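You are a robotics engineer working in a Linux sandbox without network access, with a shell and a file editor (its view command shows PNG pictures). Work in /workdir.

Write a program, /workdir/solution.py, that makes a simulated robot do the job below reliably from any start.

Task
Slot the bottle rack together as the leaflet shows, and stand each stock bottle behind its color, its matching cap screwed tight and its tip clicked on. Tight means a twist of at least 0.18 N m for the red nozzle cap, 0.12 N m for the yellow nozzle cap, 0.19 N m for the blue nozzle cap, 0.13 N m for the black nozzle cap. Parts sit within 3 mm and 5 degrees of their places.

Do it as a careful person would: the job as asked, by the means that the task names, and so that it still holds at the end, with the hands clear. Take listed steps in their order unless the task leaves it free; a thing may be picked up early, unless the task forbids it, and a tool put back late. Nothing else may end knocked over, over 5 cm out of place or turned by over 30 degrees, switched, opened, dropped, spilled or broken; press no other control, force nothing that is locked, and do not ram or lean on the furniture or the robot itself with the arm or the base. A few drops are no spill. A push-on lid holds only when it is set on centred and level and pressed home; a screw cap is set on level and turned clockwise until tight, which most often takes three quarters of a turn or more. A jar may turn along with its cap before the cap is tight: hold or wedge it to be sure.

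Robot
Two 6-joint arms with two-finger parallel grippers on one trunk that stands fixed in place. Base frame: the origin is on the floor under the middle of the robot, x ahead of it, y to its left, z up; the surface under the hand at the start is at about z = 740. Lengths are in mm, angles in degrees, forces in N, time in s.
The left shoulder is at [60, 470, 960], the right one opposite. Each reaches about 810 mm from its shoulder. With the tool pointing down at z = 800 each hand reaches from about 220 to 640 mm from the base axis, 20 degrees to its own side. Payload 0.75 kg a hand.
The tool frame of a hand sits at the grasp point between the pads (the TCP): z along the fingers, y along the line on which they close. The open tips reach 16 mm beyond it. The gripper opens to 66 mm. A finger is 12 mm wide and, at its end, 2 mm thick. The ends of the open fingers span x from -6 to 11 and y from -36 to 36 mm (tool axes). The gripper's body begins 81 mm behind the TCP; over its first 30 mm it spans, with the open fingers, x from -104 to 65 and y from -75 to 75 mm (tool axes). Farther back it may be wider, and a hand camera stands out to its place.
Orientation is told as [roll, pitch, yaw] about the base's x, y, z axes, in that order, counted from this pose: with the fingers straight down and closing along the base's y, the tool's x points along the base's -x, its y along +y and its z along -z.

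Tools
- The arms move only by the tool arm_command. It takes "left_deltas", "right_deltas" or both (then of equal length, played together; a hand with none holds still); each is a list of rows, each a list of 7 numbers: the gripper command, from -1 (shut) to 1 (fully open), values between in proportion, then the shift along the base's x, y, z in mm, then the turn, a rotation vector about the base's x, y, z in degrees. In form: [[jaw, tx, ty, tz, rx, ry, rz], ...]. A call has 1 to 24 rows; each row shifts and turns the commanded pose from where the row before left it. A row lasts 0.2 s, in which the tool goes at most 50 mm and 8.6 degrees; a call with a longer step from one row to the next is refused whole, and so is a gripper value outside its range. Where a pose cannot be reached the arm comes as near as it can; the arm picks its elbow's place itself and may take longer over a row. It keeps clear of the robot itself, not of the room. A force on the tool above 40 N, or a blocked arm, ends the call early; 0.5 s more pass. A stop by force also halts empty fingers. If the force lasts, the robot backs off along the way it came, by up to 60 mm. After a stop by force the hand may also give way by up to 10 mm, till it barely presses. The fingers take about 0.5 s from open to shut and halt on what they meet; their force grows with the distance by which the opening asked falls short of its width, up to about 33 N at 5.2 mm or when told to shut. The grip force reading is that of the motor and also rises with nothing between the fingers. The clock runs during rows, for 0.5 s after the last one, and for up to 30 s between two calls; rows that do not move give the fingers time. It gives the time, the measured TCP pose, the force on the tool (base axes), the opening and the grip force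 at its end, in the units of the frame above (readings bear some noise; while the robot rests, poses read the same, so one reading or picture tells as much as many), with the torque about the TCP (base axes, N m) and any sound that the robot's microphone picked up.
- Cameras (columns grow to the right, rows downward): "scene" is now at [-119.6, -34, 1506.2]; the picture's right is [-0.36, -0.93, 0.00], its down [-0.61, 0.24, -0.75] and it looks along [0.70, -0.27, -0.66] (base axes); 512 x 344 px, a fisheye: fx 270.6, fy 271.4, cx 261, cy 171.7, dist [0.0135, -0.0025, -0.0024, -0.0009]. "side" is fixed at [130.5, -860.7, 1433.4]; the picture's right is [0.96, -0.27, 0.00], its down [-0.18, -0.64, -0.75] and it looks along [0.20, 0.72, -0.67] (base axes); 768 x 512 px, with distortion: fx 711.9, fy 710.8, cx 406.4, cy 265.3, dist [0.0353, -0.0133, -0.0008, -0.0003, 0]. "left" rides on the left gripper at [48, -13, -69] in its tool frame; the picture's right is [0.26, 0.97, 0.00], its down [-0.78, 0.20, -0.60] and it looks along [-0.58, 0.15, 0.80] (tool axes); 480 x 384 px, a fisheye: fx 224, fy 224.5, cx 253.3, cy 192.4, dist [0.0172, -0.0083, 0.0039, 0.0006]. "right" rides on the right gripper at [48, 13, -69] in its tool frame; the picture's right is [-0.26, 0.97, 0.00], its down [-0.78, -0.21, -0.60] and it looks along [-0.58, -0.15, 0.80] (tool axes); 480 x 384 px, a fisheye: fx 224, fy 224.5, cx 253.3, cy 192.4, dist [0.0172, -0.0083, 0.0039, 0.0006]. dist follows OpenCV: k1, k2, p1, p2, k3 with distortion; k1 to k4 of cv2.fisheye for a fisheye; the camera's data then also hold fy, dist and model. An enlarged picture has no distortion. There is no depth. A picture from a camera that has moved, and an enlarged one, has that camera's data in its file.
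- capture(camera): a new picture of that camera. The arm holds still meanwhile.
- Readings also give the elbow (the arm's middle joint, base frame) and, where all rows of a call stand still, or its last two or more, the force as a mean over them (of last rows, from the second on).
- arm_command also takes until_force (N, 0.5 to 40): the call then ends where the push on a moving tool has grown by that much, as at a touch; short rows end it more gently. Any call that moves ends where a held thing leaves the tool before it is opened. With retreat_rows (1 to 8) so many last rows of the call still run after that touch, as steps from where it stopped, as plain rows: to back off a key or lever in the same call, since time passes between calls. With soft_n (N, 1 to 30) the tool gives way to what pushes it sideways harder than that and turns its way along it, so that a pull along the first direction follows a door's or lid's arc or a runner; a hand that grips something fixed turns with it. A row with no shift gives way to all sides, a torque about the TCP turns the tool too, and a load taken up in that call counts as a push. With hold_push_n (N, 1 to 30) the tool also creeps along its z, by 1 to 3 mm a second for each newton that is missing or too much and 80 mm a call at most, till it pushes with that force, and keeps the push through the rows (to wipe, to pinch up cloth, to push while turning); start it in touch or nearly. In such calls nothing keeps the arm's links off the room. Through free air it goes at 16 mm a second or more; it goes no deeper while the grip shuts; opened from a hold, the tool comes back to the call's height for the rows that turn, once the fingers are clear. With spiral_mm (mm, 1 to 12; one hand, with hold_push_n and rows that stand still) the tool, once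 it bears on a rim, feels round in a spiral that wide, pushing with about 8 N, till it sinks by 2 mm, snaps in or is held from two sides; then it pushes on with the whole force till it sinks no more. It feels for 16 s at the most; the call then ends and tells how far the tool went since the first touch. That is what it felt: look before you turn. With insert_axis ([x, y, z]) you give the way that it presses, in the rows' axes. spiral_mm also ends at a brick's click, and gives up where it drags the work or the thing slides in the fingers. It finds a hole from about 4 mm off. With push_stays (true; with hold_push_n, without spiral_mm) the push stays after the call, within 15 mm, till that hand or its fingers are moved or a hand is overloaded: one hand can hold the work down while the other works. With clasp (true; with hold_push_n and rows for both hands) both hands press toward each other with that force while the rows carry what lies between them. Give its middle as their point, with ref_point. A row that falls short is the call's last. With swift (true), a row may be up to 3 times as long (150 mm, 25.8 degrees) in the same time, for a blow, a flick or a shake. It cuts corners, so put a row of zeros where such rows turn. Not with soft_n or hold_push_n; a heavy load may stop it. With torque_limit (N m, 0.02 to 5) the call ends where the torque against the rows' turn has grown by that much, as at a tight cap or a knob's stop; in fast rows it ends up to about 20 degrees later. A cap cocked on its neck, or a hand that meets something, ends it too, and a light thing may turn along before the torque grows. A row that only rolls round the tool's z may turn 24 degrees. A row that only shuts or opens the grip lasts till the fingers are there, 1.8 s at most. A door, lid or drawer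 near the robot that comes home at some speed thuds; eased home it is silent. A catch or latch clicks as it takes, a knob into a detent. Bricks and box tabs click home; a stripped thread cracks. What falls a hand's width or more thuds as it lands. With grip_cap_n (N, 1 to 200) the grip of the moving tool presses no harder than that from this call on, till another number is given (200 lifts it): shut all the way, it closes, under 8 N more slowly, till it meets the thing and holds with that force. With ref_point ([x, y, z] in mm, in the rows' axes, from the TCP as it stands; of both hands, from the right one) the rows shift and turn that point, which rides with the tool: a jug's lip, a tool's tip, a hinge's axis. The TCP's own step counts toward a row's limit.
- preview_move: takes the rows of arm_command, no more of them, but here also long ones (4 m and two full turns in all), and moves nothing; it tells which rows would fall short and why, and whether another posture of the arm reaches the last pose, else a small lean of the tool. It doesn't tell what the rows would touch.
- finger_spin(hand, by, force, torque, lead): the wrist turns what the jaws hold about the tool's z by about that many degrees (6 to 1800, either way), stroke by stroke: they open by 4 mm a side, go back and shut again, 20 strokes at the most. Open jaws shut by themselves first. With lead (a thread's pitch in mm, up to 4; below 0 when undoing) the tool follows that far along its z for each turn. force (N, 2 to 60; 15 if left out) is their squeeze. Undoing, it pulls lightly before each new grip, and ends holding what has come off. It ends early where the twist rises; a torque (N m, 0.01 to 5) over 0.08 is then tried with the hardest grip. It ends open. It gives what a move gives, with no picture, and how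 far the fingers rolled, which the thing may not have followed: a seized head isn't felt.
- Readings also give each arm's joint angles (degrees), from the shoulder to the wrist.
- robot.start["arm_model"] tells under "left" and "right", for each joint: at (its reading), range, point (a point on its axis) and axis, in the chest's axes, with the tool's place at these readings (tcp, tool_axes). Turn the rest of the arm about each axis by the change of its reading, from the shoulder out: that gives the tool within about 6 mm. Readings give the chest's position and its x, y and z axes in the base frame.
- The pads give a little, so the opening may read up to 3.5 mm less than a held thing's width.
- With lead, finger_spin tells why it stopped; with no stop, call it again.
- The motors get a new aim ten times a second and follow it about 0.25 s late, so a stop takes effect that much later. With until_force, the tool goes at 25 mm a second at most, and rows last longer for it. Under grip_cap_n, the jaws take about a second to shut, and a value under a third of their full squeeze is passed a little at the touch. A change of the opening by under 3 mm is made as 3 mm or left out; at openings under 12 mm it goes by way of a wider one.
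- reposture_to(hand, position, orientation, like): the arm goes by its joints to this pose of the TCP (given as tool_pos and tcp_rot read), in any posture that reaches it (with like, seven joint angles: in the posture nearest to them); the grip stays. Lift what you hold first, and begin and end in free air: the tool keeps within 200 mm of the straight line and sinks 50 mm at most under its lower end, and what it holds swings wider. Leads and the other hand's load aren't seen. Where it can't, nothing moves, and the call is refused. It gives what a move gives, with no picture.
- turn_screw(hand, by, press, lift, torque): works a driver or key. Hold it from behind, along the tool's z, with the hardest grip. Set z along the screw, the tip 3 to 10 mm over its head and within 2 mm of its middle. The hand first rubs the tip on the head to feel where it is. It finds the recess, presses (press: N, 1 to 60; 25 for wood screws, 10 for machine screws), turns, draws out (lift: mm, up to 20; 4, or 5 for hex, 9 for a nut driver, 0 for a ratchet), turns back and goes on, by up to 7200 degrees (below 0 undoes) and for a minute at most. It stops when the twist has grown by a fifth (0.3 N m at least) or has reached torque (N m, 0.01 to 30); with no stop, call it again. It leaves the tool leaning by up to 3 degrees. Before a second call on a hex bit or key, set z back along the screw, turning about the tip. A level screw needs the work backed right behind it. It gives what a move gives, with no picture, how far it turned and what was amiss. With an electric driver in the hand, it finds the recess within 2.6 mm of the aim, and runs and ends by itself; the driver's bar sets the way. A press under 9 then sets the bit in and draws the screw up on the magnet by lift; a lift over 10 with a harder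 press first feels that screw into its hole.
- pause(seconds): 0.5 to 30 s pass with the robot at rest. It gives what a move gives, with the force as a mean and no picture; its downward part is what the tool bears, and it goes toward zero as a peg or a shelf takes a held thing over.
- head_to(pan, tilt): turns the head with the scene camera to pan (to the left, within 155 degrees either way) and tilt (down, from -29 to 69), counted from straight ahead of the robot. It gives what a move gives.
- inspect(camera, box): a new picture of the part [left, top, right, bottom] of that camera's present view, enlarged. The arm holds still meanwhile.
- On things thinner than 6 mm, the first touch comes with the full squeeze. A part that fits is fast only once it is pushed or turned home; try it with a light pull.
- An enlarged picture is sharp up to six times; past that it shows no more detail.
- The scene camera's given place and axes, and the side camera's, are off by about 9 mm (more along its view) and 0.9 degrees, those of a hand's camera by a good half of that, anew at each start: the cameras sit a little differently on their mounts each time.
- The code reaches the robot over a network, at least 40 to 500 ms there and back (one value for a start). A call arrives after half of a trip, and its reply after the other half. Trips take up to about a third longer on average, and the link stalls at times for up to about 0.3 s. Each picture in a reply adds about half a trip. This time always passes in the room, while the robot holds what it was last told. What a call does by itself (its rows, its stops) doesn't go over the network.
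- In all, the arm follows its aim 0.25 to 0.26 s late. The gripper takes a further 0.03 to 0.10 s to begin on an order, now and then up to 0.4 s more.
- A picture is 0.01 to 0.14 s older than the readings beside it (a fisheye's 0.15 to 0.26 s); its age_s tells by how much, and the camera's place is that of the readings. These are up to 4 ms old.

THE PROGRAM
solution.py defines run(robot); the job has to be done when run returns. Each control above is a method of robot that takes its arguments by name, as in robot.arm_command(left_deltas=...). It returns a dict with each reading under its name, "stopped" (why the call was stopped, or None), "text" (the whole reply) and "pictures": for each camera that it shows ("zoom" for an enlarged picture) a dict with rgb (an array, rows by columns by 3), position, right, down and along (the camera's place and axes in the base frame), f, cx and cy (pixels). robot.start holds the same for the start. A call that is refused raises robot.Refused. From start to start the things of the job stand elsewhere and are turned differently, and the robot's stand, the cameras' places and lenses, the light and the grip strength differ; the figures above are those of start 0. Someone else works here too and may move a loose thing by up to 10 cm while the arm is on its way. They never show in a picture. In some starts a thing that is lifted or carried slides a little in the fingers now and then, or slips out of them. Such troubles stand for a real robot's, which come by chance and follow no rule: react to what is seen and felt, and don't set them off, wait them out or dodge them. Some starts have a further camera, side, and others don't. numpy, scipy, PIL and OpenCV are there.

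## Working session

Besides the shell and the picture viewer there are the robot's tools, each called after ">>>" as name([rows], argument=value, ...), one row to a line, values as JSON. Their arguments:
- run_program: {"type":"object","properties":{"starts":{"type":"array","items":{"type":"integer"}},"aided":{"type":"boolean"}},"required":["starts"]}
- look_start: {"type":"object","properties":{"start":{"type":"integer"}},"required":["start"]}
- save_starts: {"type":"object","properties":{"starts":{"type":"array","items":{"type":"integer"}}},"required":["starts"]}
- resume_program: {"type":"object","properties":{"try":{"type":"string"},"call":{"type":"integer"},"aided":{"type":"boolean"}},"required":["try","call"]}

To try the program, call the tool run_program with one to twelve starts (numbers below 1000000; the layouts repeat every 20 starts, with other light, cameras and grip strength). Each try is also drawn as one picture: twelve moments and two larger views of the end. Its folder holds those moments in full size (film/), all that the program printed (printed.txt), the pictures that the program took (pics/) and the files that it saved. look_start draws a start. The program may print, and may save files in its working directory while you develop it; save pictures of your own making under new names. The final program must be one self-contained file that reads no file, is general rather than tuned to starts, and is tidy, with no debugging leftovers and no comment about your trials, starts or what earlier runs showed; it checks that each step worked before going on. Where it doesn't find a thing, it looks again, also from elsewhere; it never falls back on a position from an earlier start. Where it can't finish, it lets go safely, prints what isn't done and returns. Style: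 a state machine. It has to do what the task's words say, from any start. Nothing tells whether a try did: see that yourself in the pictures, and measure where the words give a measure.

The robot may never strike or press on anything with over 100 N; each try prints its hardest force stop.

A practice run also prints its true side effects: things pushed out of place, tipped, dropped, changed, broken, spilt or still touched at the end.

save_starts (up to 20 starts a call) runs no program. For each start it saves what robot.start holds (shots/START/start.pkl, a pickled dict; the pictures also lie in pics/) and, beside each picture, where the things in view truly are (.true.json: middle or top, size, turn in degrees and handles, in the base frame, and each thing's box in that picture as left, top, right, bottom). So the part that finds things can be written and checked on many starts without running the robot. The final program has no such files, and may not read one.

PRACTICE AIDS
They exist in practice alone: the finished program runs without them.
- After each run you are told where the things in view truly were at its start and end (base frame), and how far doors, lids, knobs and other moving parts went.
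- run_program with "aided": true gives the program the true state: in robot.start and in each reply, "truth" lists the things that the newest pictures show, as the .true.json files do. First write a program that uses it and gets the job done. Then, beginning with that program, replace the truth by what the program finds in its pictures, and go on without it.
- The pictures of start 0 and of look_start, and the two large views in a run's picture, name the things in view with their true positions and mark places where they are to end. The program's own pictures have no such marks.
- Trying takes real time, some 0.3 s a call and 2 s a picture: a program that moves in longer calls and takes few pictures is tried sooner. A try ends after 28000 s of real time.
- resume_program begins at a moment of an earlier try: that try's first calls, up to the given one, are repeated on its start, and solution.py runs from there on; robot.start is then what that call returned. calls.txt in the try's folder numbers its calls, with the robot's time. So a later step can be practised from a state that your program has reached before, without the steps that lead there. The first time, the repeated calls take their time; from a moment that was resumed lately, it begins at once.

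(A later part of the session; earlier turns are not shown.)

```bash
cd /workdir; cat src/c_vision.py src/d_arm.py
```

```text
# ---------------------------------------------------------------- pictures

class View:
    """One picture with its lens; T is the camera's place as the robot reports it."""

    def __init__(self, picture, cast=(0.0, 0.0)):
        self.rgb = np.ascontiguousarray(picture["rgb"])
        self.height, self.width = self.rgb.shape[:2]
        u, _, vt = np.linalg.svd(np.c_[picture["right"], picture["down"], picture["along"]])
        self.T = pose(picture["position"], u @ vt)
        self.focal = vec(picture["f"], picture.get("fy", picture["f"]))
        self.centre = vec(picture["cx"], picture["cy"])
        self.fisheye = picture.get("model") == "fisheye"
        self.dist = np.array(picture["dist"], float) if self.fisheye else None
        smooth = cv2.GaussianBlur(self.rgb.astype(np.float32), (0, 0), 0.6)
        red, green, blue = np.moveaxis(np.log(smooth + 8), 2, 0)
        light = (red + green + blue) / 3
        self.level = float(np.percentile(light[::3, ::3], 90))
        self.features = np.dstack([red - green - cast[0], blue - green - cast[1], light - self.level]).astype(np.float32)
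        self.tones = smooth

    def bent(self, theta):
        s = theta * theta
        k = self.dist
        return theta * (1 + s * (k[0] + s * (k[1] + s * (k[2] + s * k[3]))))

    def project(self, P):
        """Pixels of points given in the camera's frame."""
        if self.fisheye:
            r = np.hypot(P[..., 0], P[..., 1]) + 1e-9
            scale = self.bent(np.minimum(np.arctan2(r, P[..., 2]), 1.5)) / r
        else:
            scale = 1 / np.maximum(P[..., 2], 1e-3)
        return P[..., :2] * scale[..., None] * self.focal + self.centre

    def rays(self, uv):
        xy = (np.asarray(uv, float) - self.centre) / self.focal
        r = np.hypot(xy[..., 0], xy[..., 1]) + 1e-9
        theta = np.arctan(r)
        if self.fisheye:
            theta = r.copy()
            for _ in range(4):
                theta += r - self.bent(theta)
        return np.concatenate([xy * (np.sin(theta) / r)[..., None], np.cos(theta)[..., None]], -1)

    def shows(self, uv, margin=3):
        inside = (uv[..., 0] >= margin) & (uv[..., 0] < self.width - margin)
        inside &= (uv[..., 1] >= margin) & (uv[..., 1] < self.height - margin)
        if self.fisheye and self.width < 500:
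            inside &= np.linalg.norm(uv - self.centre, axis=-1) < 228 - margin
        return inside

    def sample(self, image, uv):
        grid = uv.reshape(-1, uv.shape[-2], 2).astype(np.float32)
        out = cv2.remap(image, grid[..., 0], grid[..., 1], cv2.INTER_LINEAR, borderMode=cv2.BORDER_REPLICATE)
        return out.reshape(*uv.shape[:-1], -1)

    @property
    def odds(self):
        if not hasattr(self, "_odds"):
            self._odds = material_odds(self.features, self.tones > 246)
        return self._odds

    def odds_at(self, uv, material):
        u = np.clip(np.rint(uv[..., 0]).astype(int), 0, self.width - 1)
        v = np.clip(np.rint(uv[..., 1]).astype(int), 0, self.height - 1)
        return self.odds[v, u, material]


# Mean and spread of each material in log(red/green), log(blue/green) and log brightness.
PALETTE = np.array([
    [0.20, -0.33, -0.30, 0.09, 0.13, 0.40],
    [0.40, -0.22, -1.10, 0.12, 0.13, 0.40],
    [1.15, 0.00, -0.95, 0.35, 0.18, 0.50],
    [0.20, -1.40, -0.70, 0.15, 0.50, 0.50],
    [-0.55, 0.70, -0.80, 0.25, 0.30, 0.50],
    [0.00, 0.00, -1.70, 0.10, 0.10, 0.45],
    [0.01, -0.02, -0.15, 0.04, 0.06, 0.35],
    [-0.08, 0.07, -0.35, 0.04, 0.05, 0.30]], np.float32)


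def material_odds(features, burnt):
    """For each pixel, the chance of each material; a burnt-out channel gives only a bound."""
    out = np.empty(features.shape[:2] + (len(PALETTE),), np.float32)
    glare = np.nonzero(burnt.any(-1))
    red, green, blue = burnt[glare].T
    may_be_higher, may_be_lower = np.c_[red, blue, red & False], np.c_[green, green, red | True]
    for k, row in enumerate(PALETTE):
        miss = (features - row[:3]) / row[3:]
        out[..., k] = (1 + (miss ** 2).sum(-1) / 6) ** -4.5 / row[3:].prod()
        miss = miss[glare]
        miss = np.where(np.where(miss < 0, may_be_higher, may_be_lower), 0.3 * miss, miss)
        out[..., k][glare] = (1 + (miss ** 2).sum(-1) / 6) ** -4.5 * (1.0 if k in (PINE, WHITE) else 0.1)
    return out / out.sum(-1, keepdims=True)


def colour_cast(picture):
    """The camera's tint, taken from the bright, nearly grey pixels."""
    view = View(picture)
    a, b, light = view.features[view.tones.max(-1) < 250].T
    bright = light > np.percentile(light, 80)
    tint = vec(0.03, -0.05)
    for reach in (0.2, 0.12, 0.06):
        grey = bright & (np.hypot(a - tint[0], b - tint[1]) < reach)
        if grey.sum() > 50:
            tint = vec(np.median(a[grey]), np.median(b[grey]))
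    return tint


# ---------------------------------------------------------------- fitting models to pictures

class Body:
    """Rigidly joined shapes at the pose T. `spread` is the doubt about that pose, in mm and
    degrees along the base axes, or None for a body that only hides others."""

    def __init__(self, parts, T, spread=None, rides=False):
        self.parts = parts if isinstance(parts, list) else [(parts, np.eye(4))]
        self.T, self.rides = T.copy(), rides
        self.spread = None if spread is None else np.array(spread, float)
        self.seen, self.agreement, self.doubt = 0, 0.0, None


def trace(bodies, eye, rays):
    """Distance, material, normal and body index of what each ray meets first."""
    depth, material = np.full(len(rays), np.inf), np.full(len(rays), OPEN)
    normal, owner = np.zeros((len(rays), 3)), np.full(len(rays), -1)
    for index, body in enumerate(bodies):
        for shape, place in body.parts:
            T = body.T @ place
            to_middle = apply(T, shape.middle) - eye
            gap = to_middle @ to_middle - shape.radius ** 2
            near = np.flatnonzero(rays @ to_middle > math.sqrt(gap)) if gap > 0 else np.arange(len(rays))
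            if len(near):
                t, m, n = shape.cast(apply(inv(T), eye), rays[near] @ T[:3, :3])
                first = t < depth[near]
                hit = near[first]
                depth[hit], material[hit], normal[hit], owner[hit] = t[first], m[first], n[first] @ T[:3, :3].T, index
    return depth, material, normal, owner


def visible_edges(view, camera, bodies, index, spacing=4.0, most=700):
    """Points of a body's edges that the view shows, with the materials on their two sides."""
    body, eye, to_camera = bodies[index], camera[:3, 3], inv(camera)
    points, tangents = [], []
    for shape, place in body.parts:
        T = body.T @ place
        p, t = shape.outline(apply(inv(T), eye))
        points.append(apply(T, p))
        tangents.append(t @ T[:3, :3].T)
    P, tangent = np.vstack(points), np.vstack(tangents)
    local = apply(to_camera, P)
    uv = view.project(local)
    along = view.project(apply(to_camera, P + tangent)) - uv
    length = np.linalg.norm(along, axis=1) + 1e-9
    share = np.minimum(length / spacing, 1) * view.shows(uv) * (local[:, 2] > 5)
    share *= min(1, 2 * most / max(share.sum(), 1))
    keep = np.flatnonzero(np.diff(np.floor(np.r_[0, np.cumsum(share)])) > 0)
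    P, uv = P[keep], uv[keep]
    across = np.c_[-along[keep, 1], along[keep, 0]] / length[keep, None]
    distance = np.linalg.norm(P - eye, axis=1)
    reach = np.maximum(1.3, 0.75 * view.focal[0] / distance)[:, None]
    rays = view.rays(np.vstack([uv - reach * across, uv + reach * across])) @ camera[:3, :3].T
    depth, material, normal, owner = (a.reshape(2, len(P), *a.shape[1:]) for a in trace(bodies, eye, rays))
    facing = np.abs((normal * rays.reshape(2, len(P), 3)).sum(-1))
    rim = (facing < 0.35) & (owner[::-1] != index)
    on_body = (owner == index) & (np.abs(depth - distance) < np.where(rim, 25, 12))
    clear = (depth > distance - 1.5) | (on_body & (rim | (depth > distance - 6)))
    crease = (material[0] != material[1]) | ((normal[0] * normal[1]).sum(-1) < 0.6)
    ends = rays.reshape(2, len(P), 3) * np.minimum(depth, 1e4)[..., None]
    crease |= (np.abs(((ends[0] - ends[1]) * normal).sum(-1)) > 1.5).any(0)
    glancing = (material == WALNUT) & (facing < 0.22)
    material[glancing] = SHEEN
    good = (on_body & ~glancing).any(0) & clear.all(0) & crease
    return {"local": apply(inv(body.T), P[good]), "across": across[good], "material": material[:, good],
            "rise": normal[1, good, 2] - normal[0, good, 2]}


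def edge_evidence(view, uv, edges, reach):
    """How much each offset along the normals looks like the expected edge."""
    across, (left, right) = edges["across"], edges["material"]
    offsets = np.arange(-reach - 3, reach + 3.5)
    line = uv[:, None] + offsets[:, None] * across[:, None]
    sideways = across[:, None, ::-1] * (1, -1)
    tones = sum(view.sample(view.tones, line + k * sideways) for k in (-1, 0, 1)) / 3
    change = (tones[:, 4:-2] - tones[:, 2:-4]) / ((tones[:, 5:-1] + tones[:, 1:-5]) / 2 + 12)
    light = change.mean(-1)
    strength = np.sqrt(light ** 2 + 2.0 * ((change - light[..., None]) ** 2).sum(-1))
    steep = np.linalg.norm(tones[:, 4:-2] - tones[:, 2:-4], axis=-1)

    def fits(own, other):
        chance = view.odds_at(line, np.minimum(np.where(own == OPEN, other, own), TABLE)[:, None])
        return np.where((own >= SHEEN)[:, None], 0.7, np.where((own == OPEN)[:, None], 1 - chance, chance))

    before, after = fits(left, right), fits(right, left)
    sides = (0.06 + (before[:, :-6] + before[:, 1:-5]) / 2) * (0.06 + (after[:, 6:] + after[:, 5:-1]) / 2)
    same = (left == right)[:, None]
    wrong_way = same & (np.abs(edges["rise"]) > 0.6)[:, None] & (light * edges["rise"][:, None] < 0)
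    score = sides * np.where(wrong_way, 0.3, 1.0) * strength / (strength + 0.12) * np.where(same, 0.7, 1.0)
    peak = np.zeros_like(steep, bool)
    peak[:, 1:-1] = (steep[:, 1:-1] >= steep[:, :-2]) & (steep[:, 1:-1] > steep[:, 2:])
    peak &= (strength > 0.03) & view.shows(line[:, 3:-3], 2)
    curve = np.ones_like(steep)
    curve[:, 1:-1] = 2 * steep[:, 1:-1] - steep[:, :-2] - steep[:, 2:]
    place = offsets[3:-3] + np.gradient(steep, axis=1) / np.maximum(curve, 1e-6)
    return np.where(peak, score, 0.0), np.where(peak, place, 0.0)


def skew_rows(gradient, arm):
    """Derivative of gradient . dP for a shift (mm) and a turn (degrees) with lever `arm`."""
    return np.c_[gradient, np.radians(np.cross(arm, gradient))]


def nudged(T, step, pivot):
    R = turn(step[3:])
    return pose(pivot + R @ (T[:3, 3] - pivot) + step[:3], R @ T[:3, :3])


def deviation(T, reference):
    return np.r_[T[:3, 3] - reference[:3, 3], rotvec(T[:3, :3] @ reference[:3, :3].T)]


def refine(views, camera, bodies, doubt=None, reaches=(8, 4, 2.5), anchors=None, noise=1.0):
    """Moves the camera and the free bodies until their edges lie on those in the views. `doubt` is the
    covariance of the camera, or of the camera and all free bodies. Returns the camera's pose and the
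    new covariance of all of them; each free body gets its pose and a verdict."""
    free = [k for k, body in enumerate(bodies) if body.spread is not None]
    anchors = list(anchors or [camera] + [bodies[k].T for k in free])
    size = 6 * (len(free) + 1)
    prior = np.diag(np.concatenate([np.full(6, 1e-3)] + [bodies[k].spread for k in free]) ** 2)
    if doubt is not None:
        prior[:len(doubt), :len(doubt)] = doubt
    prior = np.linalg.inv(prior)
    normal = prior
    for reach in reaches:
        found = []
        for k in free:
            bodies[k].seen, bodies[k].agreement = 0, 0.0
        for view in views:
            zoom = max(1.0, view.focal[0] / 400) if len(views) > 1 else 1.0
            for slot, k in enumerate(free, 1):
                edges = visible_edges(view, camera, bodies, k)
                if len(edges["local"]):
                    uv = view.project(apply(inv(camera) @ bodies[k].T, edges["local"]))
                    found.append((view, zoom, slot, edges, uv, *edge_evidence(view, uv, edges, math.ceil(reach * zoom) + 1)))
        for width in reach * vec(0.6, 0.45, 0.3, 0.25):
            normal = prior.copy()
            poses = [camera] + [bodies[k].T for k in free]
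            offset = np.concatenate([deviation(T, anchor) for T, anchor in zip(poses, anchors)])
            pull = -prior @ offset
            verdicts = []
            for view, zoom, slot, edges, uv, score, place in found:
                body, across = bodies[free[slot - 1]], edges["across"]
                P = apply(body.T, edges["local"])
                local = apply(inv(camera), P)
                now = view.project(local)
                miss = place - ((now - uv) * across).sum(1)[:, None]
                weight = score * np.exp(-0.5 * (miss / (width * zoom)) ** 2)
                rows, best = np.arange(len(P)), weight.argmax(1)
                miss, trust = miss[rows, best], weight[rows, best] / (weight.sum(1) + 0.08)
                verdicts.append((body, len(P), ((np.abs(miss) < 1.5 * zoom) & (score[rows, best] > 0.1)).sum()))
                gradient = np.stack([((view.project(local + 0.01 * e) - now) * across).sum(1) for e in np.eye(3)], 1)
                gradient = gradient @ camera[:3, :3].T / 0.01
                J = np.zeros((len(P), size))
                J[:, 6 * slot:6 * slot + 6] = skew_rows(gradient, P - body.T[:3, 3])
                if not body.rides:
                    J[:, :6] = -skew_rows(gradient, P - camera[:3, 3])
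                w = trust / (noise * zoom * max(1.0, width)) ** 2
                normal += (J.T * w) @ J
                pull += (J.T * w) @ miss
            step = np.linalg.solve(normal, pull)
            for slot, k in enumerate(free, 1):
                bodies[k].T = nudged(bodies[k].T, step[6 * slot:6 * slot + 6], bodies[k].T[:3, 3])
            moved = nudged(camera, step[:6], camera[:3, 3])
            carry = moved @ inv(camera)
            for k, body in enumerate(bodies):
                if body.rides:
                    body.T = carry @ body.T
                    if k in free:
                        anchors[free.index(k) + 1] = carry @ anchors[free.index(k) + 1]
            camera = moved
        for body, count, matched in verdicts:
            body.agreement = (body.agreement * body.seen + matched) / (body.seen + count)
            body.seen += count
    covariance = np.linalg.inv(normal)
    for slot, k in enumerate(free, 1):
        bodies[k].doubt = covariance[6 * slot:6 * slot + 6, 6 * slot:6 * slot + 6]
    return camera, covariance


def patches(view, camera, bodies, indices, count=260):
    """Points just inside the outlines of some bodies (sign 1) and just outside (sign -1)."""
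    points, materials, signs = [], [], []
    for k in indices:
        edges = visible_edges(view, camera, bodies, k)
        P = apply(bodies[k].T, edges["local"])
        if not len(P):
            continue
        uv, distance = view.project(apply(inv(camera), P)), np.linalg.norm(P - camera[:3, 3], axis=1)
< truncated lines 301-388 >
...ies[:, 1:2]
            scores = chance(np.dstack([flat.real + spot[0], flat.imag + spot[1], points[:, 2] + 0 * flat.real]), materials) @ weights
            best = tries[scores.argmax()]
        return scores.max(), spot + (best[0], best[1], 0), yaw + best[2]

    def distinct(found, count):
        best = []
        for score, spot, yaw in sorted(found, key=lambda item: -item[0]):
            if len(best) < count and all(np.linalg.norm(spot - s) > 0.3 * shape.radius + 4 or abs(wrap(yaw - y)) > 100 for _, s, y in best):
                best.append((score, spot, yaw))
        return best

    stride = spot_stride(shape)
    probes = apply(rest, shape.middle + 0.7 * (shape.points[::len(shape.points) // 16] - shape.middle)) * (0.15, 0.15, 1)
    paints = {shape.material} | {label[4] for label in getattr(shape, "labels", ())[1:]}
    promise = sum(chance(spots[:, None] + probes, paint) - 0.12 * (paint != shape.material) for paint in paints).mean(1)
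    spots = spots[promise > min(0.3, 0.6 * promise.max(initial=0) + 0.05) - 0.12 * (len(paints) - 1)]
    if not len(spots):
        return []
    spots = spots[rng.permutation(len(spots))[:1500]]
    cells = np.floor(spots[:, :2] / (0.35 * np.linalg.norm(spots.mean(0) - eye)))
    turns = 1 if isinstance(shape, Turned) and rest[2, 2] > 0.99 else int(np.clip(shape.radius / 2, 16, 40))
    found = []
    for cell in np.unique(cells, axis=0):
        here = spots[(cells == cell).all(1)]
        for yaw in np.arange(turns) * 360 / turns:
            points, materials, weights = stencil(shape, pose(here.mean(0), rot_z(yaw)) @ rest, eye)
            scores = chance(here[:, None] + (points - here.mean(0)), materials) @ weights
            found += [(scores[k], here[k], yaw) for k in np.argsort(-scores)[:most] if scores[k] > 0.1]
    found = [polished(spot, yaw) for _, spot, yaw in distinct(found, 2 * most + 10)]
    return [pose(spot, rot_z(yaw)) @ rest for _, spot, yaw in distinct(found, most)]


def spot_stride(shape):
    return float(np.clip(shape.radius / 10, 2.5, 10.0))


# ---------------------------------------------------------------- arms

FULL_OPENING = 66.0
ROW_MM, ROW_DEG, ROLL_DEG, ROWS = 49.0, 8.5, 20.0, 24
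FRICTION = vec(0.24, 0.71, 0.44, 0.12, 0.13, 0.33)
SAG = vec(0.0, -1.1, -0.65, 0.0, 0.0, 0.0)
GIVE = vec(0.0, 0.19, 0.23, 0.0, 0.9, 0.0)
# What the readings may be off by: six joint offsets, shift and tilt of the shoulder, the camera's seat.
ARM_DOUBT = vec(0.8, 0.7, 0.6, 2.5, 1.5, 2.5, 3, 3, 4, 0.5, 0.5, 4, 4, 4.5, 0.4, 0.4, 0.4)


def jaw_for(opening):
    return float(np.clip(2 * opening / FULL_OPENING - 1, -1, 1))


class Trouble(Exception):
    """A step did not work out; the state machine decides what to do next."""


class Lost(Trouble):
    """A thing is not where it was thought to be."""

    def __init__(self, thing):
        super().__init__(f"the {thing.name} is not where it was")
        self.thing = thing


class Link:
    """The robot's controls, with the newest readings and the sounds heard."""

    def __init__(self, robot):
        self.robot, self.reading = robot, robot.start

    def call(self, control, **arguments):
        try:
            reply = getattr(self.robot, control)(**arguments)
        except self.robot.Refused as refusal:
            raise Trouble(f"{control} was refused: {refusal}")
        if "left_tool_pos" in reply:
            self.reading = reply
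        heard(self, control, reply)  # dev
        return reply


class Arm:
    """One arm. Poses are true ones: the readings corrected by `error`, which the cameras calibrate."""

    def __init__(self, link, name):
        start = link.robot.start
        self.link, self.name = link, name
        self.chain = Chain(start["arm_model"][name], vec(*start["chest position"]))
        self.mount = inv(read_pose(start, name)) @ View(start["pictures"][name]).T
        self.cast = colour_cast(start["pictures"][name])
        self.error, self.doubt = np.zeros(len(ARM_DOUBT)), ARM_DOUBT
        self.jaw, self.held, self.grip, self.width = 1.0, None, None, 0.0
        self.sag, self.way = SAG.copy(), np.zeros(6)
        self.aim, self.goal = self.q + self.sag, self.q

    @property
    def q(self):
        joints = read_joints(self.link.reading, self.name)
        exact = self.chain.solve(read_pose(self.link.reading, self.name), joints)
        return exact if exact is not None and np.abs(exact - joints).max() < 2 else joints

    def read(self, what):
        return self.link.reading[f"{self.name}_{what}"]

    def footing(self, error):
        return nudged(np.eye(4), np.r_[error[6:11], 0], self.chain.shoulder)

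    def tool(self, q=None, error=None):
        error = self.error if error is None else error
        return self.footing(error) @ self.chain.forward((self.q if q is None else q) + error[:6])

    def eye(self, error=None):
        """The camera in the tool's frame."""
        return nudged(self.mount, (self.error if error is None else error)[11:], self.mount[:3, 3])

    def camera(self, view, error=None):
        return self.tool(error=error) @ self.eye(error)

    def solve(self, T, near=None):
        q = self.chain.solve(inv(self.footing(self.error)) @ T, near)
        return None if q is None else q - self.error[:6]

    def strain(self, q):
        """A cost that grows toward the joints' limits, a stretched elbow and a straight wrist."""
        if q is None:
            return math.inf
        bend = q[2] - self.chain.crook
        if not (16 < bend and q[2] < 160 and q[1] < 66 and abs(q[3]) < 85 and 14 < q[4] < 120 and abs(q[5]) < 165):
            return math.inf
        return (0.5 * (max(0, 42 - bend) + max(0, q[2] - 140) + max(0, 35 - q[4]) + max(0, q[4] - 108))
                + 0.08 * abs(q[3]) + 0.02 * abs(q[5]))

    def rows(self, aims):
        rows = []
        for first, last in zip([self.aim] + aims, aims):
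            only_rolls = np.abs(last - first)[:5].max() < 1e-6
            n = int(np.abs(last - first).max() / (ROLL_DEG if only_rolls else ROW_DEG)) + 1
            while True:
                poses = [self.chain.forward(first + (last - first) * k / n) for k in range(n + 1)]
                steps = np.array([deviation(b, a) for a, b in zip(poses, poses[1:])])
                if only_rolls or (np.linalg.norm(steps.reshape(-1, 2, 3), axis=2) < (ROW_MM, ROW_DEG)).all():
                    break
                n += 1
            rows += [[float(self.jaw), *step] for step in steps.tolist()]
        return rows

    def send(self, aims, **options):
        """Plays the joint aims."""
        rows = self.rows(aims)
        calls = math.ceil(len(rows) / ROWS)
        for k in range(calls):
            part = rows[k * len(rows) // calls:(k + 1) * len(rows) // calls]
            stopped = self.link.call("arm_command", **{self.name + "_deltas": part}, **options)["stopped"]
            if stopped:
                self.aim, self.goal, self.way = self.q, self.q, np.zeros(6)
                raise Trouble(f"the {self.name} arm was stopped: {stopped}")
        self.aim = aims[-1]

    def follow(self, path, touching=False, **options):
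        """Goes through the joint angles of the path, leading each joint by its sag and friction."""
        aims, aim, last, way = [], self.aim, self.goal if touching else self.q, self.way
        for q in path:
            moves = np.abs(q - last) > 0.03
            way = np.where(moves, np.sign(q - last), way)
            aim = np.where(moves, q + self.sag + way * FRICTION, aim)
            last = np.where(moves, q, last)
            aims.append(aim)
        before = self.q
        self.send(aims, **options)
        self.way, self.goal = way, last
        if not touching:
            driven = np.abs(last - before) > 0.03
            self.sag = self.sag + np.where(driven, 0.6, 0.0) * np.clip(last - self.q, -1, 1)

    def line(self, start, end, near, pace=40.0):
        """Joint angles along a straight line, in steps of at most `pace`; None where the arm can't."""
        swing = rotvec(end[:3, :3] @ start[:3, :3].T)
        ahead = [unit(T[:3, 1] * (1, 1, 0) + 1e-9) for T in (start, end)]
        short = wrap(heading(ahead[1]) - heading(ahead[0])) if np.linalg.norm(swing) > 30 else 0.0
        for about_z in (short, short - math.copysign(360, short)):
            tilt = rotvec(rot_z(-about_z) @ end[:3, :3] @ start[:3, :3].T)
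            shift = end[:3, 3] - start[:3, 3]
            n = int(max(np.linalg.norm(shift) / pace, (abs(about_z) + np.linalg.norm(tilt)) / 8.0)) + 1
            path, q = [], near
            for share in np.arange(1, n + 1) / n:
                T = pose(start[:3, 3] + shift * share, rot_z(about_z * share) @ turn(tilt * share) @ start[:3, :3])
                before, q = q, self.solve(T, q)
                if q is None or np.abs(q - before).max() > 40 or abs(q[5]) > 173:
                    break
                path.append(q)
            else:
                return path
        return None

    def route(self, poses, pace=40.0, near=None):
        near = self.q if near is None else near
        path, start = [], self.tool(near)
        for end in poses:
            leg = self.line(start, end, near, pace)
            if leg is None:
                return None
            path, start, near = path + leg, end, leg[-1]
        return path

    def move(self, *poses, pace=40.0, touching=False, **options):
        """Straight lines through the poses; in touch with something, from the last goal on."""
        path = self.route(poses, pace, self.goal if touching else None)
        if path is None:
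            raise Trouble(f"the {self.name} arm can't get to {poses[-1][:3, 3].round()}")
        self.follow(path + path[-1:], touching, **options)

    def bearing(self, q, force):
        """The aim with which the tool, held up at q, bears straight down with that force."""
        torque = np.degrees(self.chain.jacobian(q)[2]) * -force / 1000
        way = np.where(np.abs(GIVE * torque) > 0.1, np.sign(torque), self.way)
        return q + self.sag + GIVE * torque + way * FRICTION

    def relax(self):
        """Stops pressing on whatever the tool touches."""
        self.send([self.q + self.sag] * 2)
        self.goal, self.way = self.q, np.zeros(6)

    def settle(self, T, within=0.5, point=(0, 0, 0), tries=6):
        """Corrects until `point` of the tool is that near its place, seen from above. Returns the miss."""
        for attempt in range(tries + 1):
            now = self.tool()
            miss = apply(T, point) - apply(now, point)
            twist = rotvec(T[:3, :3] @ now[:3, :3].T)
            if attempt == tries or (np.hypot(*miss[:2]) < within and abs(miss[2]) < 1 + 2 * within
                                    and np.abs(twist).max() < 0.3 + within):
                return miss
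            J = self.chain.jacobian(self.q)
            J[:3] += np.radians(np.cross(J[3:].T, now[:3, :3] @ vec(*point))).T
            weight = vec(1, 1, 0.3, 0.6, 0.6, 1.0)
            stiff = vec(1.5, 2.0, 1.5, 0.3, 0.3, 0.3) * (np.linalg.norm(miss) < 2.5)
            A = np.vstack([J * weight[:, None], np.diag(stiff)])
            step = np.linalg.lstsq(A, np.r_[np.r_[miss, twist] * weight, np.zeros(6)], rcond=None)[0]
            self.follow([self.q + step])

    def set_opening(self, opening, **options):
        self.jaw = jaw_for(opening)
        self.send([self.aim], **options)

    def repost(self, T):
        """Goes to T by the joints, which also tells exactly where the arm aims."""
        aim = self.solve(T) + SAG
        target = self.chain.forward(aim)
        self.link.call("reposture_to", hand=self.name, position=target[:3, 3].tolist(),
                       orientation=pose_angles(target).tolist(), like=np.insert(aim, 2, 0.0).tolist())
        self.aim, self.goal, self.sag, self.way = aim, self.q, SAG.copy(), np.zeros(6)

    @property
    def load(self):
        """The pose of the thing in the hand."""
        return self.tool() @ self.grip

    def picture(self):
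        return View(self.link.call("capture", camera=self.name)["pictures"][self.name], self.cast)

    def fingers(self):
        return Body(fingers_shape(round(max(self.read("opening"), 0.5)), 1.0), self.tool(), rides=True)


class Head:
    """The scene camera."""

    def __init__(self, link):
        self.link, self.cast = link, colour_cast(link.robot.start["pictures"]["scene"])
        self.error, self.doubt = np.zeros(6), vec(6, 6, 10, 0.7, 0.7, 0.7)

    def camera(self, view, error=None):
        return view.T @ nudged(np.eye(4), self.error if error is None else error, np.zeros(3))

    def panorama(self, low, high, tilt=52.0, focal=850.0, tile=(170, 114)):
        """Enlarged pictures of the table between two corners, joined into one view."""
        self.link.call("head_to", pan=5.0, tilt=tilt)
        whole = View(self.link.call("capture", camera="scene")["pictures"]["scene"])
        corners = np.array([(x, y, z) for x in np.linspace(low[0], high[0], 5) for y in np.linspace(low[1], high[1], 5)
                            for z in (TABLE_TOP, TABLE_TOP + 120)])
        local = apply(inv(whole.T), corners)
        uv = np.clip(whole.project(local), 0, (whole.width, whole.height))
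        flat = local[:, :2] / local[:, 2:] * focal
        origin, size = flat.min(0), np.ptp(flat, axis=0).astype(int)
        rays = np.dstack([*np.meshgrid(*[(origin[k] + np.arange(size[k])) / focal for k in (0, 1)]), np.ones(size[::-1])])
        rgb, depth = np.zeros((*size[::-1], 3), np.uint8), np.zeros(size[::-1], np.float32)
        counts = np.ceil(np.ptp(uv, axis=0) / (0.9 * np.array(tile))).astype(int)
        for cell in np.ndindex(*counts):
            middle = uv.min(0) + np.ptp(uv, axis=0) * (np.array(cell) + 0.5) / counts
            corner = np.clip(middle - np.array(tile) / 2, 0, vec(whole.width, whole.height) - tile).astype(int)
            part = self.link.call("inspect", camera="scene", box=[*corner.tolist(), *(corner + tile).tolist()])
            part = View(part["pictures"]["zoom"])
            at = part.project(rays @ (whole.T[:3, :3].T @ part.T[:3, :3])).astype(np.float32)
            inside = np.minimum(at, (part.width - 1, part.height - 1) - at).min(-1)
            tones, usual = cv2.remap(part.rgb, at[..., 0], at[..., 1], cv2.INTER_CUBIC), whole.sample(whole.tones, whole.project(rays[::4, ::4]))
            fair = (inside[::4, ::4] > 0) & (np.maximum(usual.max(-1), tones[::4, ::4].max(-1)) < 240) & (usual.min(-1) > 40)
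            gain = np.median(usual[fair].sum(-1) / (tones[::4, ::4][fair].sum(-1) + 1)) if fair.sum() > 100 else 1.0
            rgb[inside > depth] = np.minimum(tones[inside > depth] * gain, 255)
            depth = np.maximum(depth, inside)
        right, down, along = whole.T[:3, :3].T
        return View({"rgb": rgb, "position": whole.T[:3, 3], "right": right, "down": down, "along": along,
                     "f": focal, "cx": -origin[0], "cy": -origin[1]}, self.cast)
```

```bash
cd /workdir; sed -n 295,395p src/c_vision.py; cat src/e_world.py
```

```text
    for k in indices:
        edges = visible_edges(view, camera, bodies, k)
        P = apply(bodies[k].T, edges["local"])
        if not len(P):
            continue
        uv, distance = view.project(apply(inv(camera), P)), np.linalg.norm(P - camera[:3, 3], axis=1)
        scale = np.maximum(view.focal[0] / distance, 1.0)[:, None]
        for side in (-1, 1):
            for mm in (1.5, 5.0):
                rays = view.rays(uv + side * mm * scale * edges["across"]) @ camera[:3, :3].T
                depth, material, _, owner = trace(bodies, camera[:3, 3], rays)
                own = edges["material"][int(side < 0)]
                inside = (owner == k) & (material < WHITE)
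                outside = (owner < 0) & (own < WHITE)
                use = inside | outside
                points.append((camera[:3, 3] + rays * np.where(inside, depth, distance)[:, None])[use])
                materials.append(np.where(inside, material, own)[use])
                signs.append(np.where(inside, 1.0, -1.0)[use])
    if not points or not sum(map(len, points)):
        return np.zeros((0, 3)), np.zeros(0, int), np.zeros(0)
    points, materials, signs = np.vstack(points), np.concatenate(materials), np.concatenate(signs)
    keep = np.random.default_rng(0).permutation(len(points))[:count]
    return points[keep], materials[keep], signs[keep]


def search(view, camera, marks, pivot, doubt, rounds=5, tries=900):
    """The shift and turn about `pivot`, drawn from the covariance `doubt`, that best lays the
    marks on their colours; and the share of marks that then agree."""
    points, materials, signs = marks
    if len(points) < 8:
        return np.zeros(6), 0.0
    rng = np.random.default_rng(1)
    weights = np.where(signs > 0, 1 / max((signs > 0).sum(), 1), -1 / max((signs < 0).sum(), 1))
    root, inverse = np.linalg.cholesky(doubt), np.linalg.inv(doubt)
    parents, scale = np.zeros((1, 6)), 1.0
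    for _ in range(rounds):
        steps = parents[rng.integers(len(parents), size=tries)] + scale * rng.standard_normal((tries, 6)) @ root.T
        steps[:len(parents)] = parents
        R = Rotation.from_rotvec(steps[:, 3:], degrees=True).as_matrix()
        moved = (points - pivot) @ R.transpose(0, 2, 1) + (pivot + steps[:, None, :3] - camera[:3, 3])
        uv = view.project((moved @ camera[:3, :3]).astype(np.float32))
        agree = np.where(view.shows(uv, 0), view.odds_at(uv, materials), 0.3) @ weights
        order = np.argsort(-agree + 0.004 * ((steps @ inverse) * steps).sum(1))
        parents, scale = steps[order[:10]], scale * 0.45
    return parents[0], float(agree[order[0]])


def stencil(shape, T, eye):
    """Marks on the shape as seen from the eye and on a rim around it: points, materials, weights."""
    middle = apply(T, shape.middle)
    ahead = unit(middle - eye)
    right = unit(np.cross(ahead, UP + (1e-3, 0, 0)))
    axes = np.array([right, np.cross(ahead, right)])
    offsets = apply(T, shape.outline(apply(inv(T), eye))[0]) - eye
    flat = offsets @ axes.T * (np.linalg.norm(middle - eye) / np.maximum(offsets @ ahead, 20))[:, None]
    step = max(1.5, math.sqrt(np.ptp(flat, axis=0).prod() / 400))
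    grid = np.dstack(np.meshgrid(*[np.arange(low - 2.5 * step, high + 2.6 * step, step) for low, high in zip(flat.min(0), flat.max(0))]))
    beside = (middle + grid @ axes).reshape(-1, 3)
    rays = (beside - eye) / np.linalg.norm(beside - eye, axis=1, keepdims=True)
    depth, material, _ = shape.cast(apply(inv(T), eye), rays @ T[:3, :3])
    hit = np.isfinite(depth)
    rim = (cv2.dilate(hit.reshape(grid.shape[:2]).astype(np.uint8), np.ones((5, 5))).ravel() > 0) & ~hit
    rng = np.random.default_rng(0)
    on, off = rng.permutation(np.flatnonzero(hit & (material <= WHITE)))[:70], rng.permutation(np.flatnonzero(rim))[:50]
    points = np.vstack([eye + rays[on] * depth[on, None], beside[off]])
    weights = np.where(material[on] == WHITE, 0.4, 1.0)
    return (points, np.r_[material[on], np.full(len(off), shape.material)],
            np.r_[weights / max(weights.sum(), 1), np.full(len(off), -1 / max(len(off), 1))])


def hidden_by(view, camera, bodies, coarse=3):
    """The pixels that the bodies cover."""
    uv = np.dstack(np.meshgrid(np.arange(0, view.width, coarse), np.arange(0, view.height, coarse))) + (coarse - 1) / 2
    depth = trace(bodies, camera[:3, 3], view.rays(uv.reshape(-1, 2)) @ camera[:3, :3].T)[0]
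    mask = cv2.dilate(np.isfinite(depth).reshape(uv.shape[:2]).astype(np.uint8), np.ones((2, 2)), anchor=(0, 0))
    return np.kron(mask, np.ones((coarse, coarse), np.uint8))[:view.height, :view.width] > 0


def candidates(view, camera, shape, rest, spots, hidden, most):
    """The poses, of a shape that rests on the spots in any heading, that best match the colours."""
    eye, to_camera = camera[:3, 3], inv(camera).astype(np.float32)
    rng = np.random.default_rng(0)

    def chance(points, materials):
        uv = view.project(points.astype(np.float32) @ to_camera[:3, :3].T + to_camera[:3, 3])
        u, v = (np.clip(np.rint(uv[..., k]).astype(int), 0, size - 1) for k, size in enumerate((view.width, view.height)))
        return np.where(view.shows(uv, 0) & ~hidden[v, u], view.odds[v, u, materials], 0.12)

    def polished(spot, yaw):
        points, materials, weights = stencil(shape, pose(spot, rot_z(yaw)) @ rest, eye)
        best = np.zeros(3)
        for scale in (1.0, 0.5, 0.25):
            tries = np.vstack([best, best + scale * rng.standard_normal((90, 3)) * (stride, stride, 180 / turns * (turns > 1))])
            flat = ((points - spot) @ (1, 1j, 0)) * np.exp(1j * np.radians(tries[:, 2:])) + tries[:, :1] + 1j * tries[:, 1:2]
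            scores = chance(np.dstack([flat.real + spot[0], flat.imag + spot[1], points[:, 2] + 0 * flat.real]), materials) @ weights
            best = tries[scores.argmax()]
        return scores.max(), spot + (best[0], best[1], 0), yaw + best[2]

    def distinct(found, count):
        best = []
        for score, spot, yaw in sorted(found, key=lambda item: -item[0]):


# ---------------------------------------------------------------- what stands where

TABLE_TOP, MAT_TOP = 740.0, 748.0
PLANAR = [0, 1, 5]
CAMERA_SLACK = np.diag(vec(0.5, 0.5, 0.5, 0.15, 0.15, 0.15) ** 2)


def levelled(T, before):
    """The pose T with the height and tilt that the thing had before."""
    change = T[:3, :3] @ before[:3, :3].T
    return pose((T[0, 3], T[1, 3], before[2, 3]), rot_z(heading(change[:, 0])) @ before[:3, :3])


def covariance(spread, R=np.eye(3), lever=np.zeros(3)):
    """The covariance, in the base axes, of a pose that shifts along and turns about the axes R,
    which meet `lever` away from it."""
    axes = block_diag(R, R)
    axes[:3, 3:] = np.radians(np.cross(R.T, lever)).T
    return axes @ np.diag(np.square(spread)) @ axes.T


class Thing:
    """A part of the job. It rests by itself at `own`, or sits on a host at `seat`."""

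    def __init__(self, kind, colour, shape):
        self.kind, self.colour, self.shape = kind, colour, shape
        self.name = f"{colour} {kind}" if colour else kind
        self.round = isinstance(shape, Turned)
        self.own = self.resting = self.host = self.seat = self.last_seen = None
        self.riders, self.fast = [], False

    @property
    def T(self):
        return self.own if self.host is None else self.host.T @ self.seat

    @property
    def middle(self):
        return apply(self.T, self.shape.middle)

    @property
    def stands(self):
        return self.T[2, 2] > 0.9

    @property
    def known(self):
        return self.host.known if self.host else self.own is not None

    @property
    def lineage(self):
        """What carries it, from the table up, and itself."""
        return (self.host.lineage if self.host else []) + [self]

    def put(self, T):
        if self.host is None:
            self.own = T
        else:
            self.seat = inv(self.host.T) @ T

    def rest(self, T):
        self.forget()
        self.own = self.resting = T

    def mount(self, host, seat):
        self.forget()
        self.host, self.seat = host, seat
        host.riders.append(self)

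    def forget(self):
        if self.known:
            self.last_seen = self.middle
        if self.host is not None:
            self.host.riders.remove(self)
        self.own, self.host, self.fast = None, None, False

    def lookalikes(self):
        """Poses that are easily taken for the present one."""
        if self.host is None and (self.kind == "divider" or self.round and not self.stands):
            return [nudged(self.T, vec(0, 0, 0, 0, 0, 180), self.middle)]
        return []

    def parts(self, without=()):
        """Its shape and those of all that it carries."""
        return [(self.shape, np.eye(4))] + [(shape, rider.seat @ place) for rider in self.riders if rider not in without
                                            for shape, place in rider.parts(without)]

    def rests(self):
        """The ways in which it can rest on a level top, with its middle over the origin; standing first."""
        ways = [np.eye(3)] + ([rot_y(90)] if self.round else [] if self.kind == "base" else [rot_x(90), rot_x(-90)])
        return [pose(np.r_[-(R @ self.shape.middle)[:2], -round((self.shape.points @ R[2]).min() - 0.2) if k else 0], R)
                for k, R in enumerate(ways)]


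class Table:
    """A map of the bare table top and of the leaflet behind the work, made from a view from the head."""

    CELL, LOW, HIGH = 3.0, vec(150, -600), vec(820, 780)

    def __init__(self, view, camera, things):
        xs, ys = (np.arange(self.LOW[k], self.HIGH[k], self.CELL) for k in (0, 1))
        grid = np.dstack([*np.meshgrid(xs, ys, indexing="ij"), np.full((len(xs), len(ys)), TABLE_TOP)])
        uv = view.project(apply(inv(camera), grid))
        looks = view.sample(cv2.GaussianBlur(view.features, (0, 0), 1.2), uv)
        base = next(thing for thing in things if thing.kind == "base")
        covered = view.sample(hidden_by(view, camera, [Body(base.shape, base.T)], 4).astype(np.float32), uv)[..., 0]
        reach = base.shape.gap(apply(inv(base.T), grid.reshape(-1, 3))).reshape(uv.shape[:2])
        under = ((cv2.dilate(covered, np.ones((5, 5))) > 0) & (reach < 60)) | (reach < 18)
        miss = looks - np.median(looks[~under & (reach < 70)], axis=0)
        change = cv2.morphologyEx(looks, cv2.MORPH_GRADIENT, np.ones((3, 3))).max(-1)
        even = change < max(0.075, 2.5 * np.median(change[~under & (reach < 70)]))
        bare = even & (np.hypot(miss[..., 0], miss[..., 1]) < 0.09) & (miss[..., 2] > -0.55) & view.shows(uv)
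        bare = cv2.morphologyEx((bare | under).astype(np.uint8), cv2.MORPH_OPEN, np.ones((7, 7)))
        _, labels = cv2.connectedComponents(bare, connectivity=4)
        bare = (labels == np.bincount(labels[reach < 10]).argmax()).astype(np.uint8)
        self.bare = cv2.dilate(cv2.morphologyEx(bare, cv2.MORPH_CLOSE, np.ones((9, 9))), np.ones((3, 3))) > 0
        self.space = self.CELL * (cv2.distanceTransform(np.pad(self.bare, 1).astype(np.uint8), cv2.DIST_L2, 5)[1:-1, 1:-1] - 0.5)
        last = median_filter(xs[-1 - self.bare[::-1].argmax(0)] * self.bare.any(0), 9)
        foot = np.flatnonzero((last > base.T[0, 3] + 30) & (np.abs(np.roll(last, 6) - np.roll(last, -6)) < 24))
        self.far = np.full(len(ys), self.HIGH[0])
        if len(foot):
            nearest = foot[np.abs(ys[:, None] - ys[foot]).argmin(1)]
            self.far = np.where(np.abs(ys - ys[nearest]) < 150, last[nearest], self.far)
        for thing in things:
            beside = np.abs(ys - thing.middle[1]) < 40
            self.far[beside] = np.maximum(self.far[beside], thing.middle[0] + 35)

    def index(self, points):
        cell = np.rint((np.asarray(points)[..., :2] - self.LOW) / self.CELL).astype(int)
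        return tuple(np.moveaxis(np.clip(cell, 0, np.array(self.bare.shape) - 1), -1, 0))

    def room(self, points):
        """How far the bare top reaches around the points."""
        return self.space[self.index(points)]

    def floor(self, points):
        return np.where(self.bare[self.index(points)], TABLE_TOP, MAT_TOP)

    def before_leaflet(self, points):
        far = self.far[self.index(points)[1]]
        return np.where(far < self.HIGH[0] - 20, far + 0.25 * (points[..., 2] - TABLE_TOP) - points[..., 0], 1e3)


def spots_around(centre, reach, thing):
    """A grid of places for a thing's middle; `reach` is a radius or half the sides of a box."""
    step = spot_stride(thing.shape)
    half = np.ones(2) * reach
    offsets = np.dstack(np.meshgrid(*[np.arange(-h, h + step, step) for h in half])).reshape(-1, 2)
    if np.isscalar(reach):
        offsets = offsets[np.linalg.norm(offsets, axis=1) <= reach]
    return np.asarray(centre[:2]) + offsets


def find(view, camera, thing, spots, others, rests=None, count=1, hidden=None):
    """The best poses for the thing on the spots, each with a verdict from 0 to 1."""
    hidden = hidden_by(view, camera, others) if hidden is None else hidden
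    found = []
    for rest in rests or thing.rests():
        for T in candidates(view, camera, thing.shape, rest, spots, hidden, 2 * count + 4):
            body = Body(thing.shape, T, vec(6, 6, 0.5, 0.3, 0.3, 8))
            refine([view], camera, [body] + others, None, (8, 5, 3, 2.5))
            points, materials, weights = stencil(thing.shape, body.T, camera[:3, 3])
            uv = view.project(apply(inv(camera), points))
            open_to_view = view.shows(uv, 0) & (view.sample(hidden.astype(np.float32), uv[None]).ravel() < 0.5)
            inside = open_to_view & (weights > 0)
            colour = view.odds_at(uv[open_to_view], materials[open_to_view]) @ weights[open_to_view] / max(weights[inside].sum(), 0.5)
            if body.seen >= 8:
                found.append((math.sqrt(max(colour, 0) * body.agreement * body.seen / (body.seen + 3)), levelled(body.T, T)))
    best = []
    for verdict, T in sorted(found, key=lambda item: -item[0]):
        if all(np.linalg.norm(apply(T, thing.shape.middle) - apply(U, thing.shape.middle)) > 25 for _, U in best):
            best.append((verdict, T))
    return best[:count]


def in_sight(view, camera, T, shape, farthest=1500.0):
    local = apply(inv(camera) @ T, shape.middle)
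    distance = np.linalg.norm(local)
    slack = 0.6 * shape.radius * view.focal[0] / max(distance, 1.0)
    return local[2] > -shape.radius and distance < farthest and bool(view.shows(view.project(local), -slack))


def matched(bodies):
    return sum(body.seen * (body.agreement - 0.4) for body in bodies if body.spread is not None)


class Survey:
    """A Kalman filter over the errors of arms and head and the places of the untouched things."""

    def __init__(self, eyes, things):
        self.blocks, spreads = {}, []
        for owner in eyes + things:
            spread = owner.doubt if owner in eyes else vec(30, 30, 6)
            self.blocks[owner] = np.arange(len(spread)) + sum(map(len, spreads))
            spreads.append(spread)
        self.P = np.diag(np.concatenate(spreads) ** 2)

    def correct(self, H, S, offset, posterior):
        gain = self.P @ H.T @ np.linalg.inv(S)
        step = gain @ offset
        self.P = self.P - gain @ (S - posterior) @ gain.T
        for owner, block in self.blocks.items():
            if isinstance(owner, Thing):
                owner.own = pose(owner.own[:3, 3] + (*step[block][:2], 0), rot_z(step[block][2]) @ owner.own[:3, :3])
            else:
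                owner.error = owner.error + step[block]

    def seat_camera(self, arm, view):
        """Finds how the camera sits on the hand, from the outline of the open fingers."""
        block, expected = self.blocks[arm][11:], arm.eye()
        H = np.eye(len(self.P))[block]
        S = H @ self.P @ H.T + 1e-3 * np.eye(6)
        fingers = Body(fingers_shape(round(arm.read("opening"), 1)), np.eye(4), np.full(6, 0.01))
        step, _ = search(view, expected, patches(view, expected, [fingers], [0]), expected[:3, 3], S, rounds=6)
        camera = inv(nudged(np.eye(4), step, expected[:3, 3])) @ expected
        camera, posterior = refine([view], camera, [fingers], S, (6, 3, 2), [expected, np.eye(4)], noise=1.5)
        if fingers.agreement < 0.5:
            return False
        self.correct(H, S, deviation(camera, expected), posterior[:6, :6])
        return True

    def absorb(self, eye, view, things, farthest=1500.0):
        """Takes in one picture. Returns the things that it confirmed."""
        expected = eye.camera(view)
        around = [thing for thing in things if in_sight(view, expected, thing.T, thing.shape)]
        marks = [thing for thing in around if thing in self.blocks and in_sight(view, expected, thing.T, thing.shape, farthest)]
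        lever = np.stack([deviation(eye.camera(view, eye.error + 0.01 * e), expected) / 0.01 for e in np.eye(len(eye.error))], 1)
        starts = [expected]
        while marks:
            H = np.zeros((6 * len(marks) + 6, len(self.P)))
            H[:6, self.blocks[eye]] = lever
            for slot, thing in enumerate(marks, 1):
                H[6 * slot + np.array(PLANAR), self.blocks[thing]] = 1
            S = H @ self.P @ H.T + block_diag(CAMERA_SLACK, *[covariance(footing_spread(0.3, 0.2))] * len(marks))

            def scene(camera):
                bodies = [Body(thing.shape, thing.T, np.ones(6) if thing in marks else None) for thing in marks + [t for t in around if t not in marks]]
                if isinstance(eye, Arm):
                    bodies.append(eye.fingers())
                    bodies[-1].T = camera @ inv(expected) @ bodies[-1].T
                return bodies

            if len(starts) == 1:
                spread = S[:6, :6] + np.diag([S[6, 6], S[7, 7], 1, 0, 0, 0]).clip(0, 150)
                step, _ = search(view, expected, patches(view, expected, scene(expected), range(len(marks))), expected[:3, 3], spread, rounds=7)
                starts.append(inv(nudged(np.eye(4), step, expected[:3, 3])) @ expected)
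            fits = []
            for start in starts:
                bodies = scene(start)
                fits.append((bodies, *refine([view], start, bodies, S, (10, 6, 4, 2.5), [expected] + [t.T for t in marks], noise=2.0)))
            bodies, camera, posterior = max(fits, key=lambda fit: matched(fit[0]))
            good = [thing for thing, body in zip(marks, bodies) if body.seen >= 8 and body.agreement > 0.6]
            if len(good) == len(marks):
                offset = np.concatenate([deviation(camera, expected)] + [deviation(b.T, t.T) for t, b in zip(marks, bodies)])
                if offset @ np.linalg.solve(S, offset) > 60 + 8 * len(marks):
                    return []
                self.correct(H, S, offset, posterior)
                return marks
            marks, starts = good, [camera, expected]
        return []


def footing_spread(shift, twist):
    """How far a standing thing may be from where it is thought to be."""
    return vec(shift, shift, 0.5, 0.3, 0.3, twist)
```

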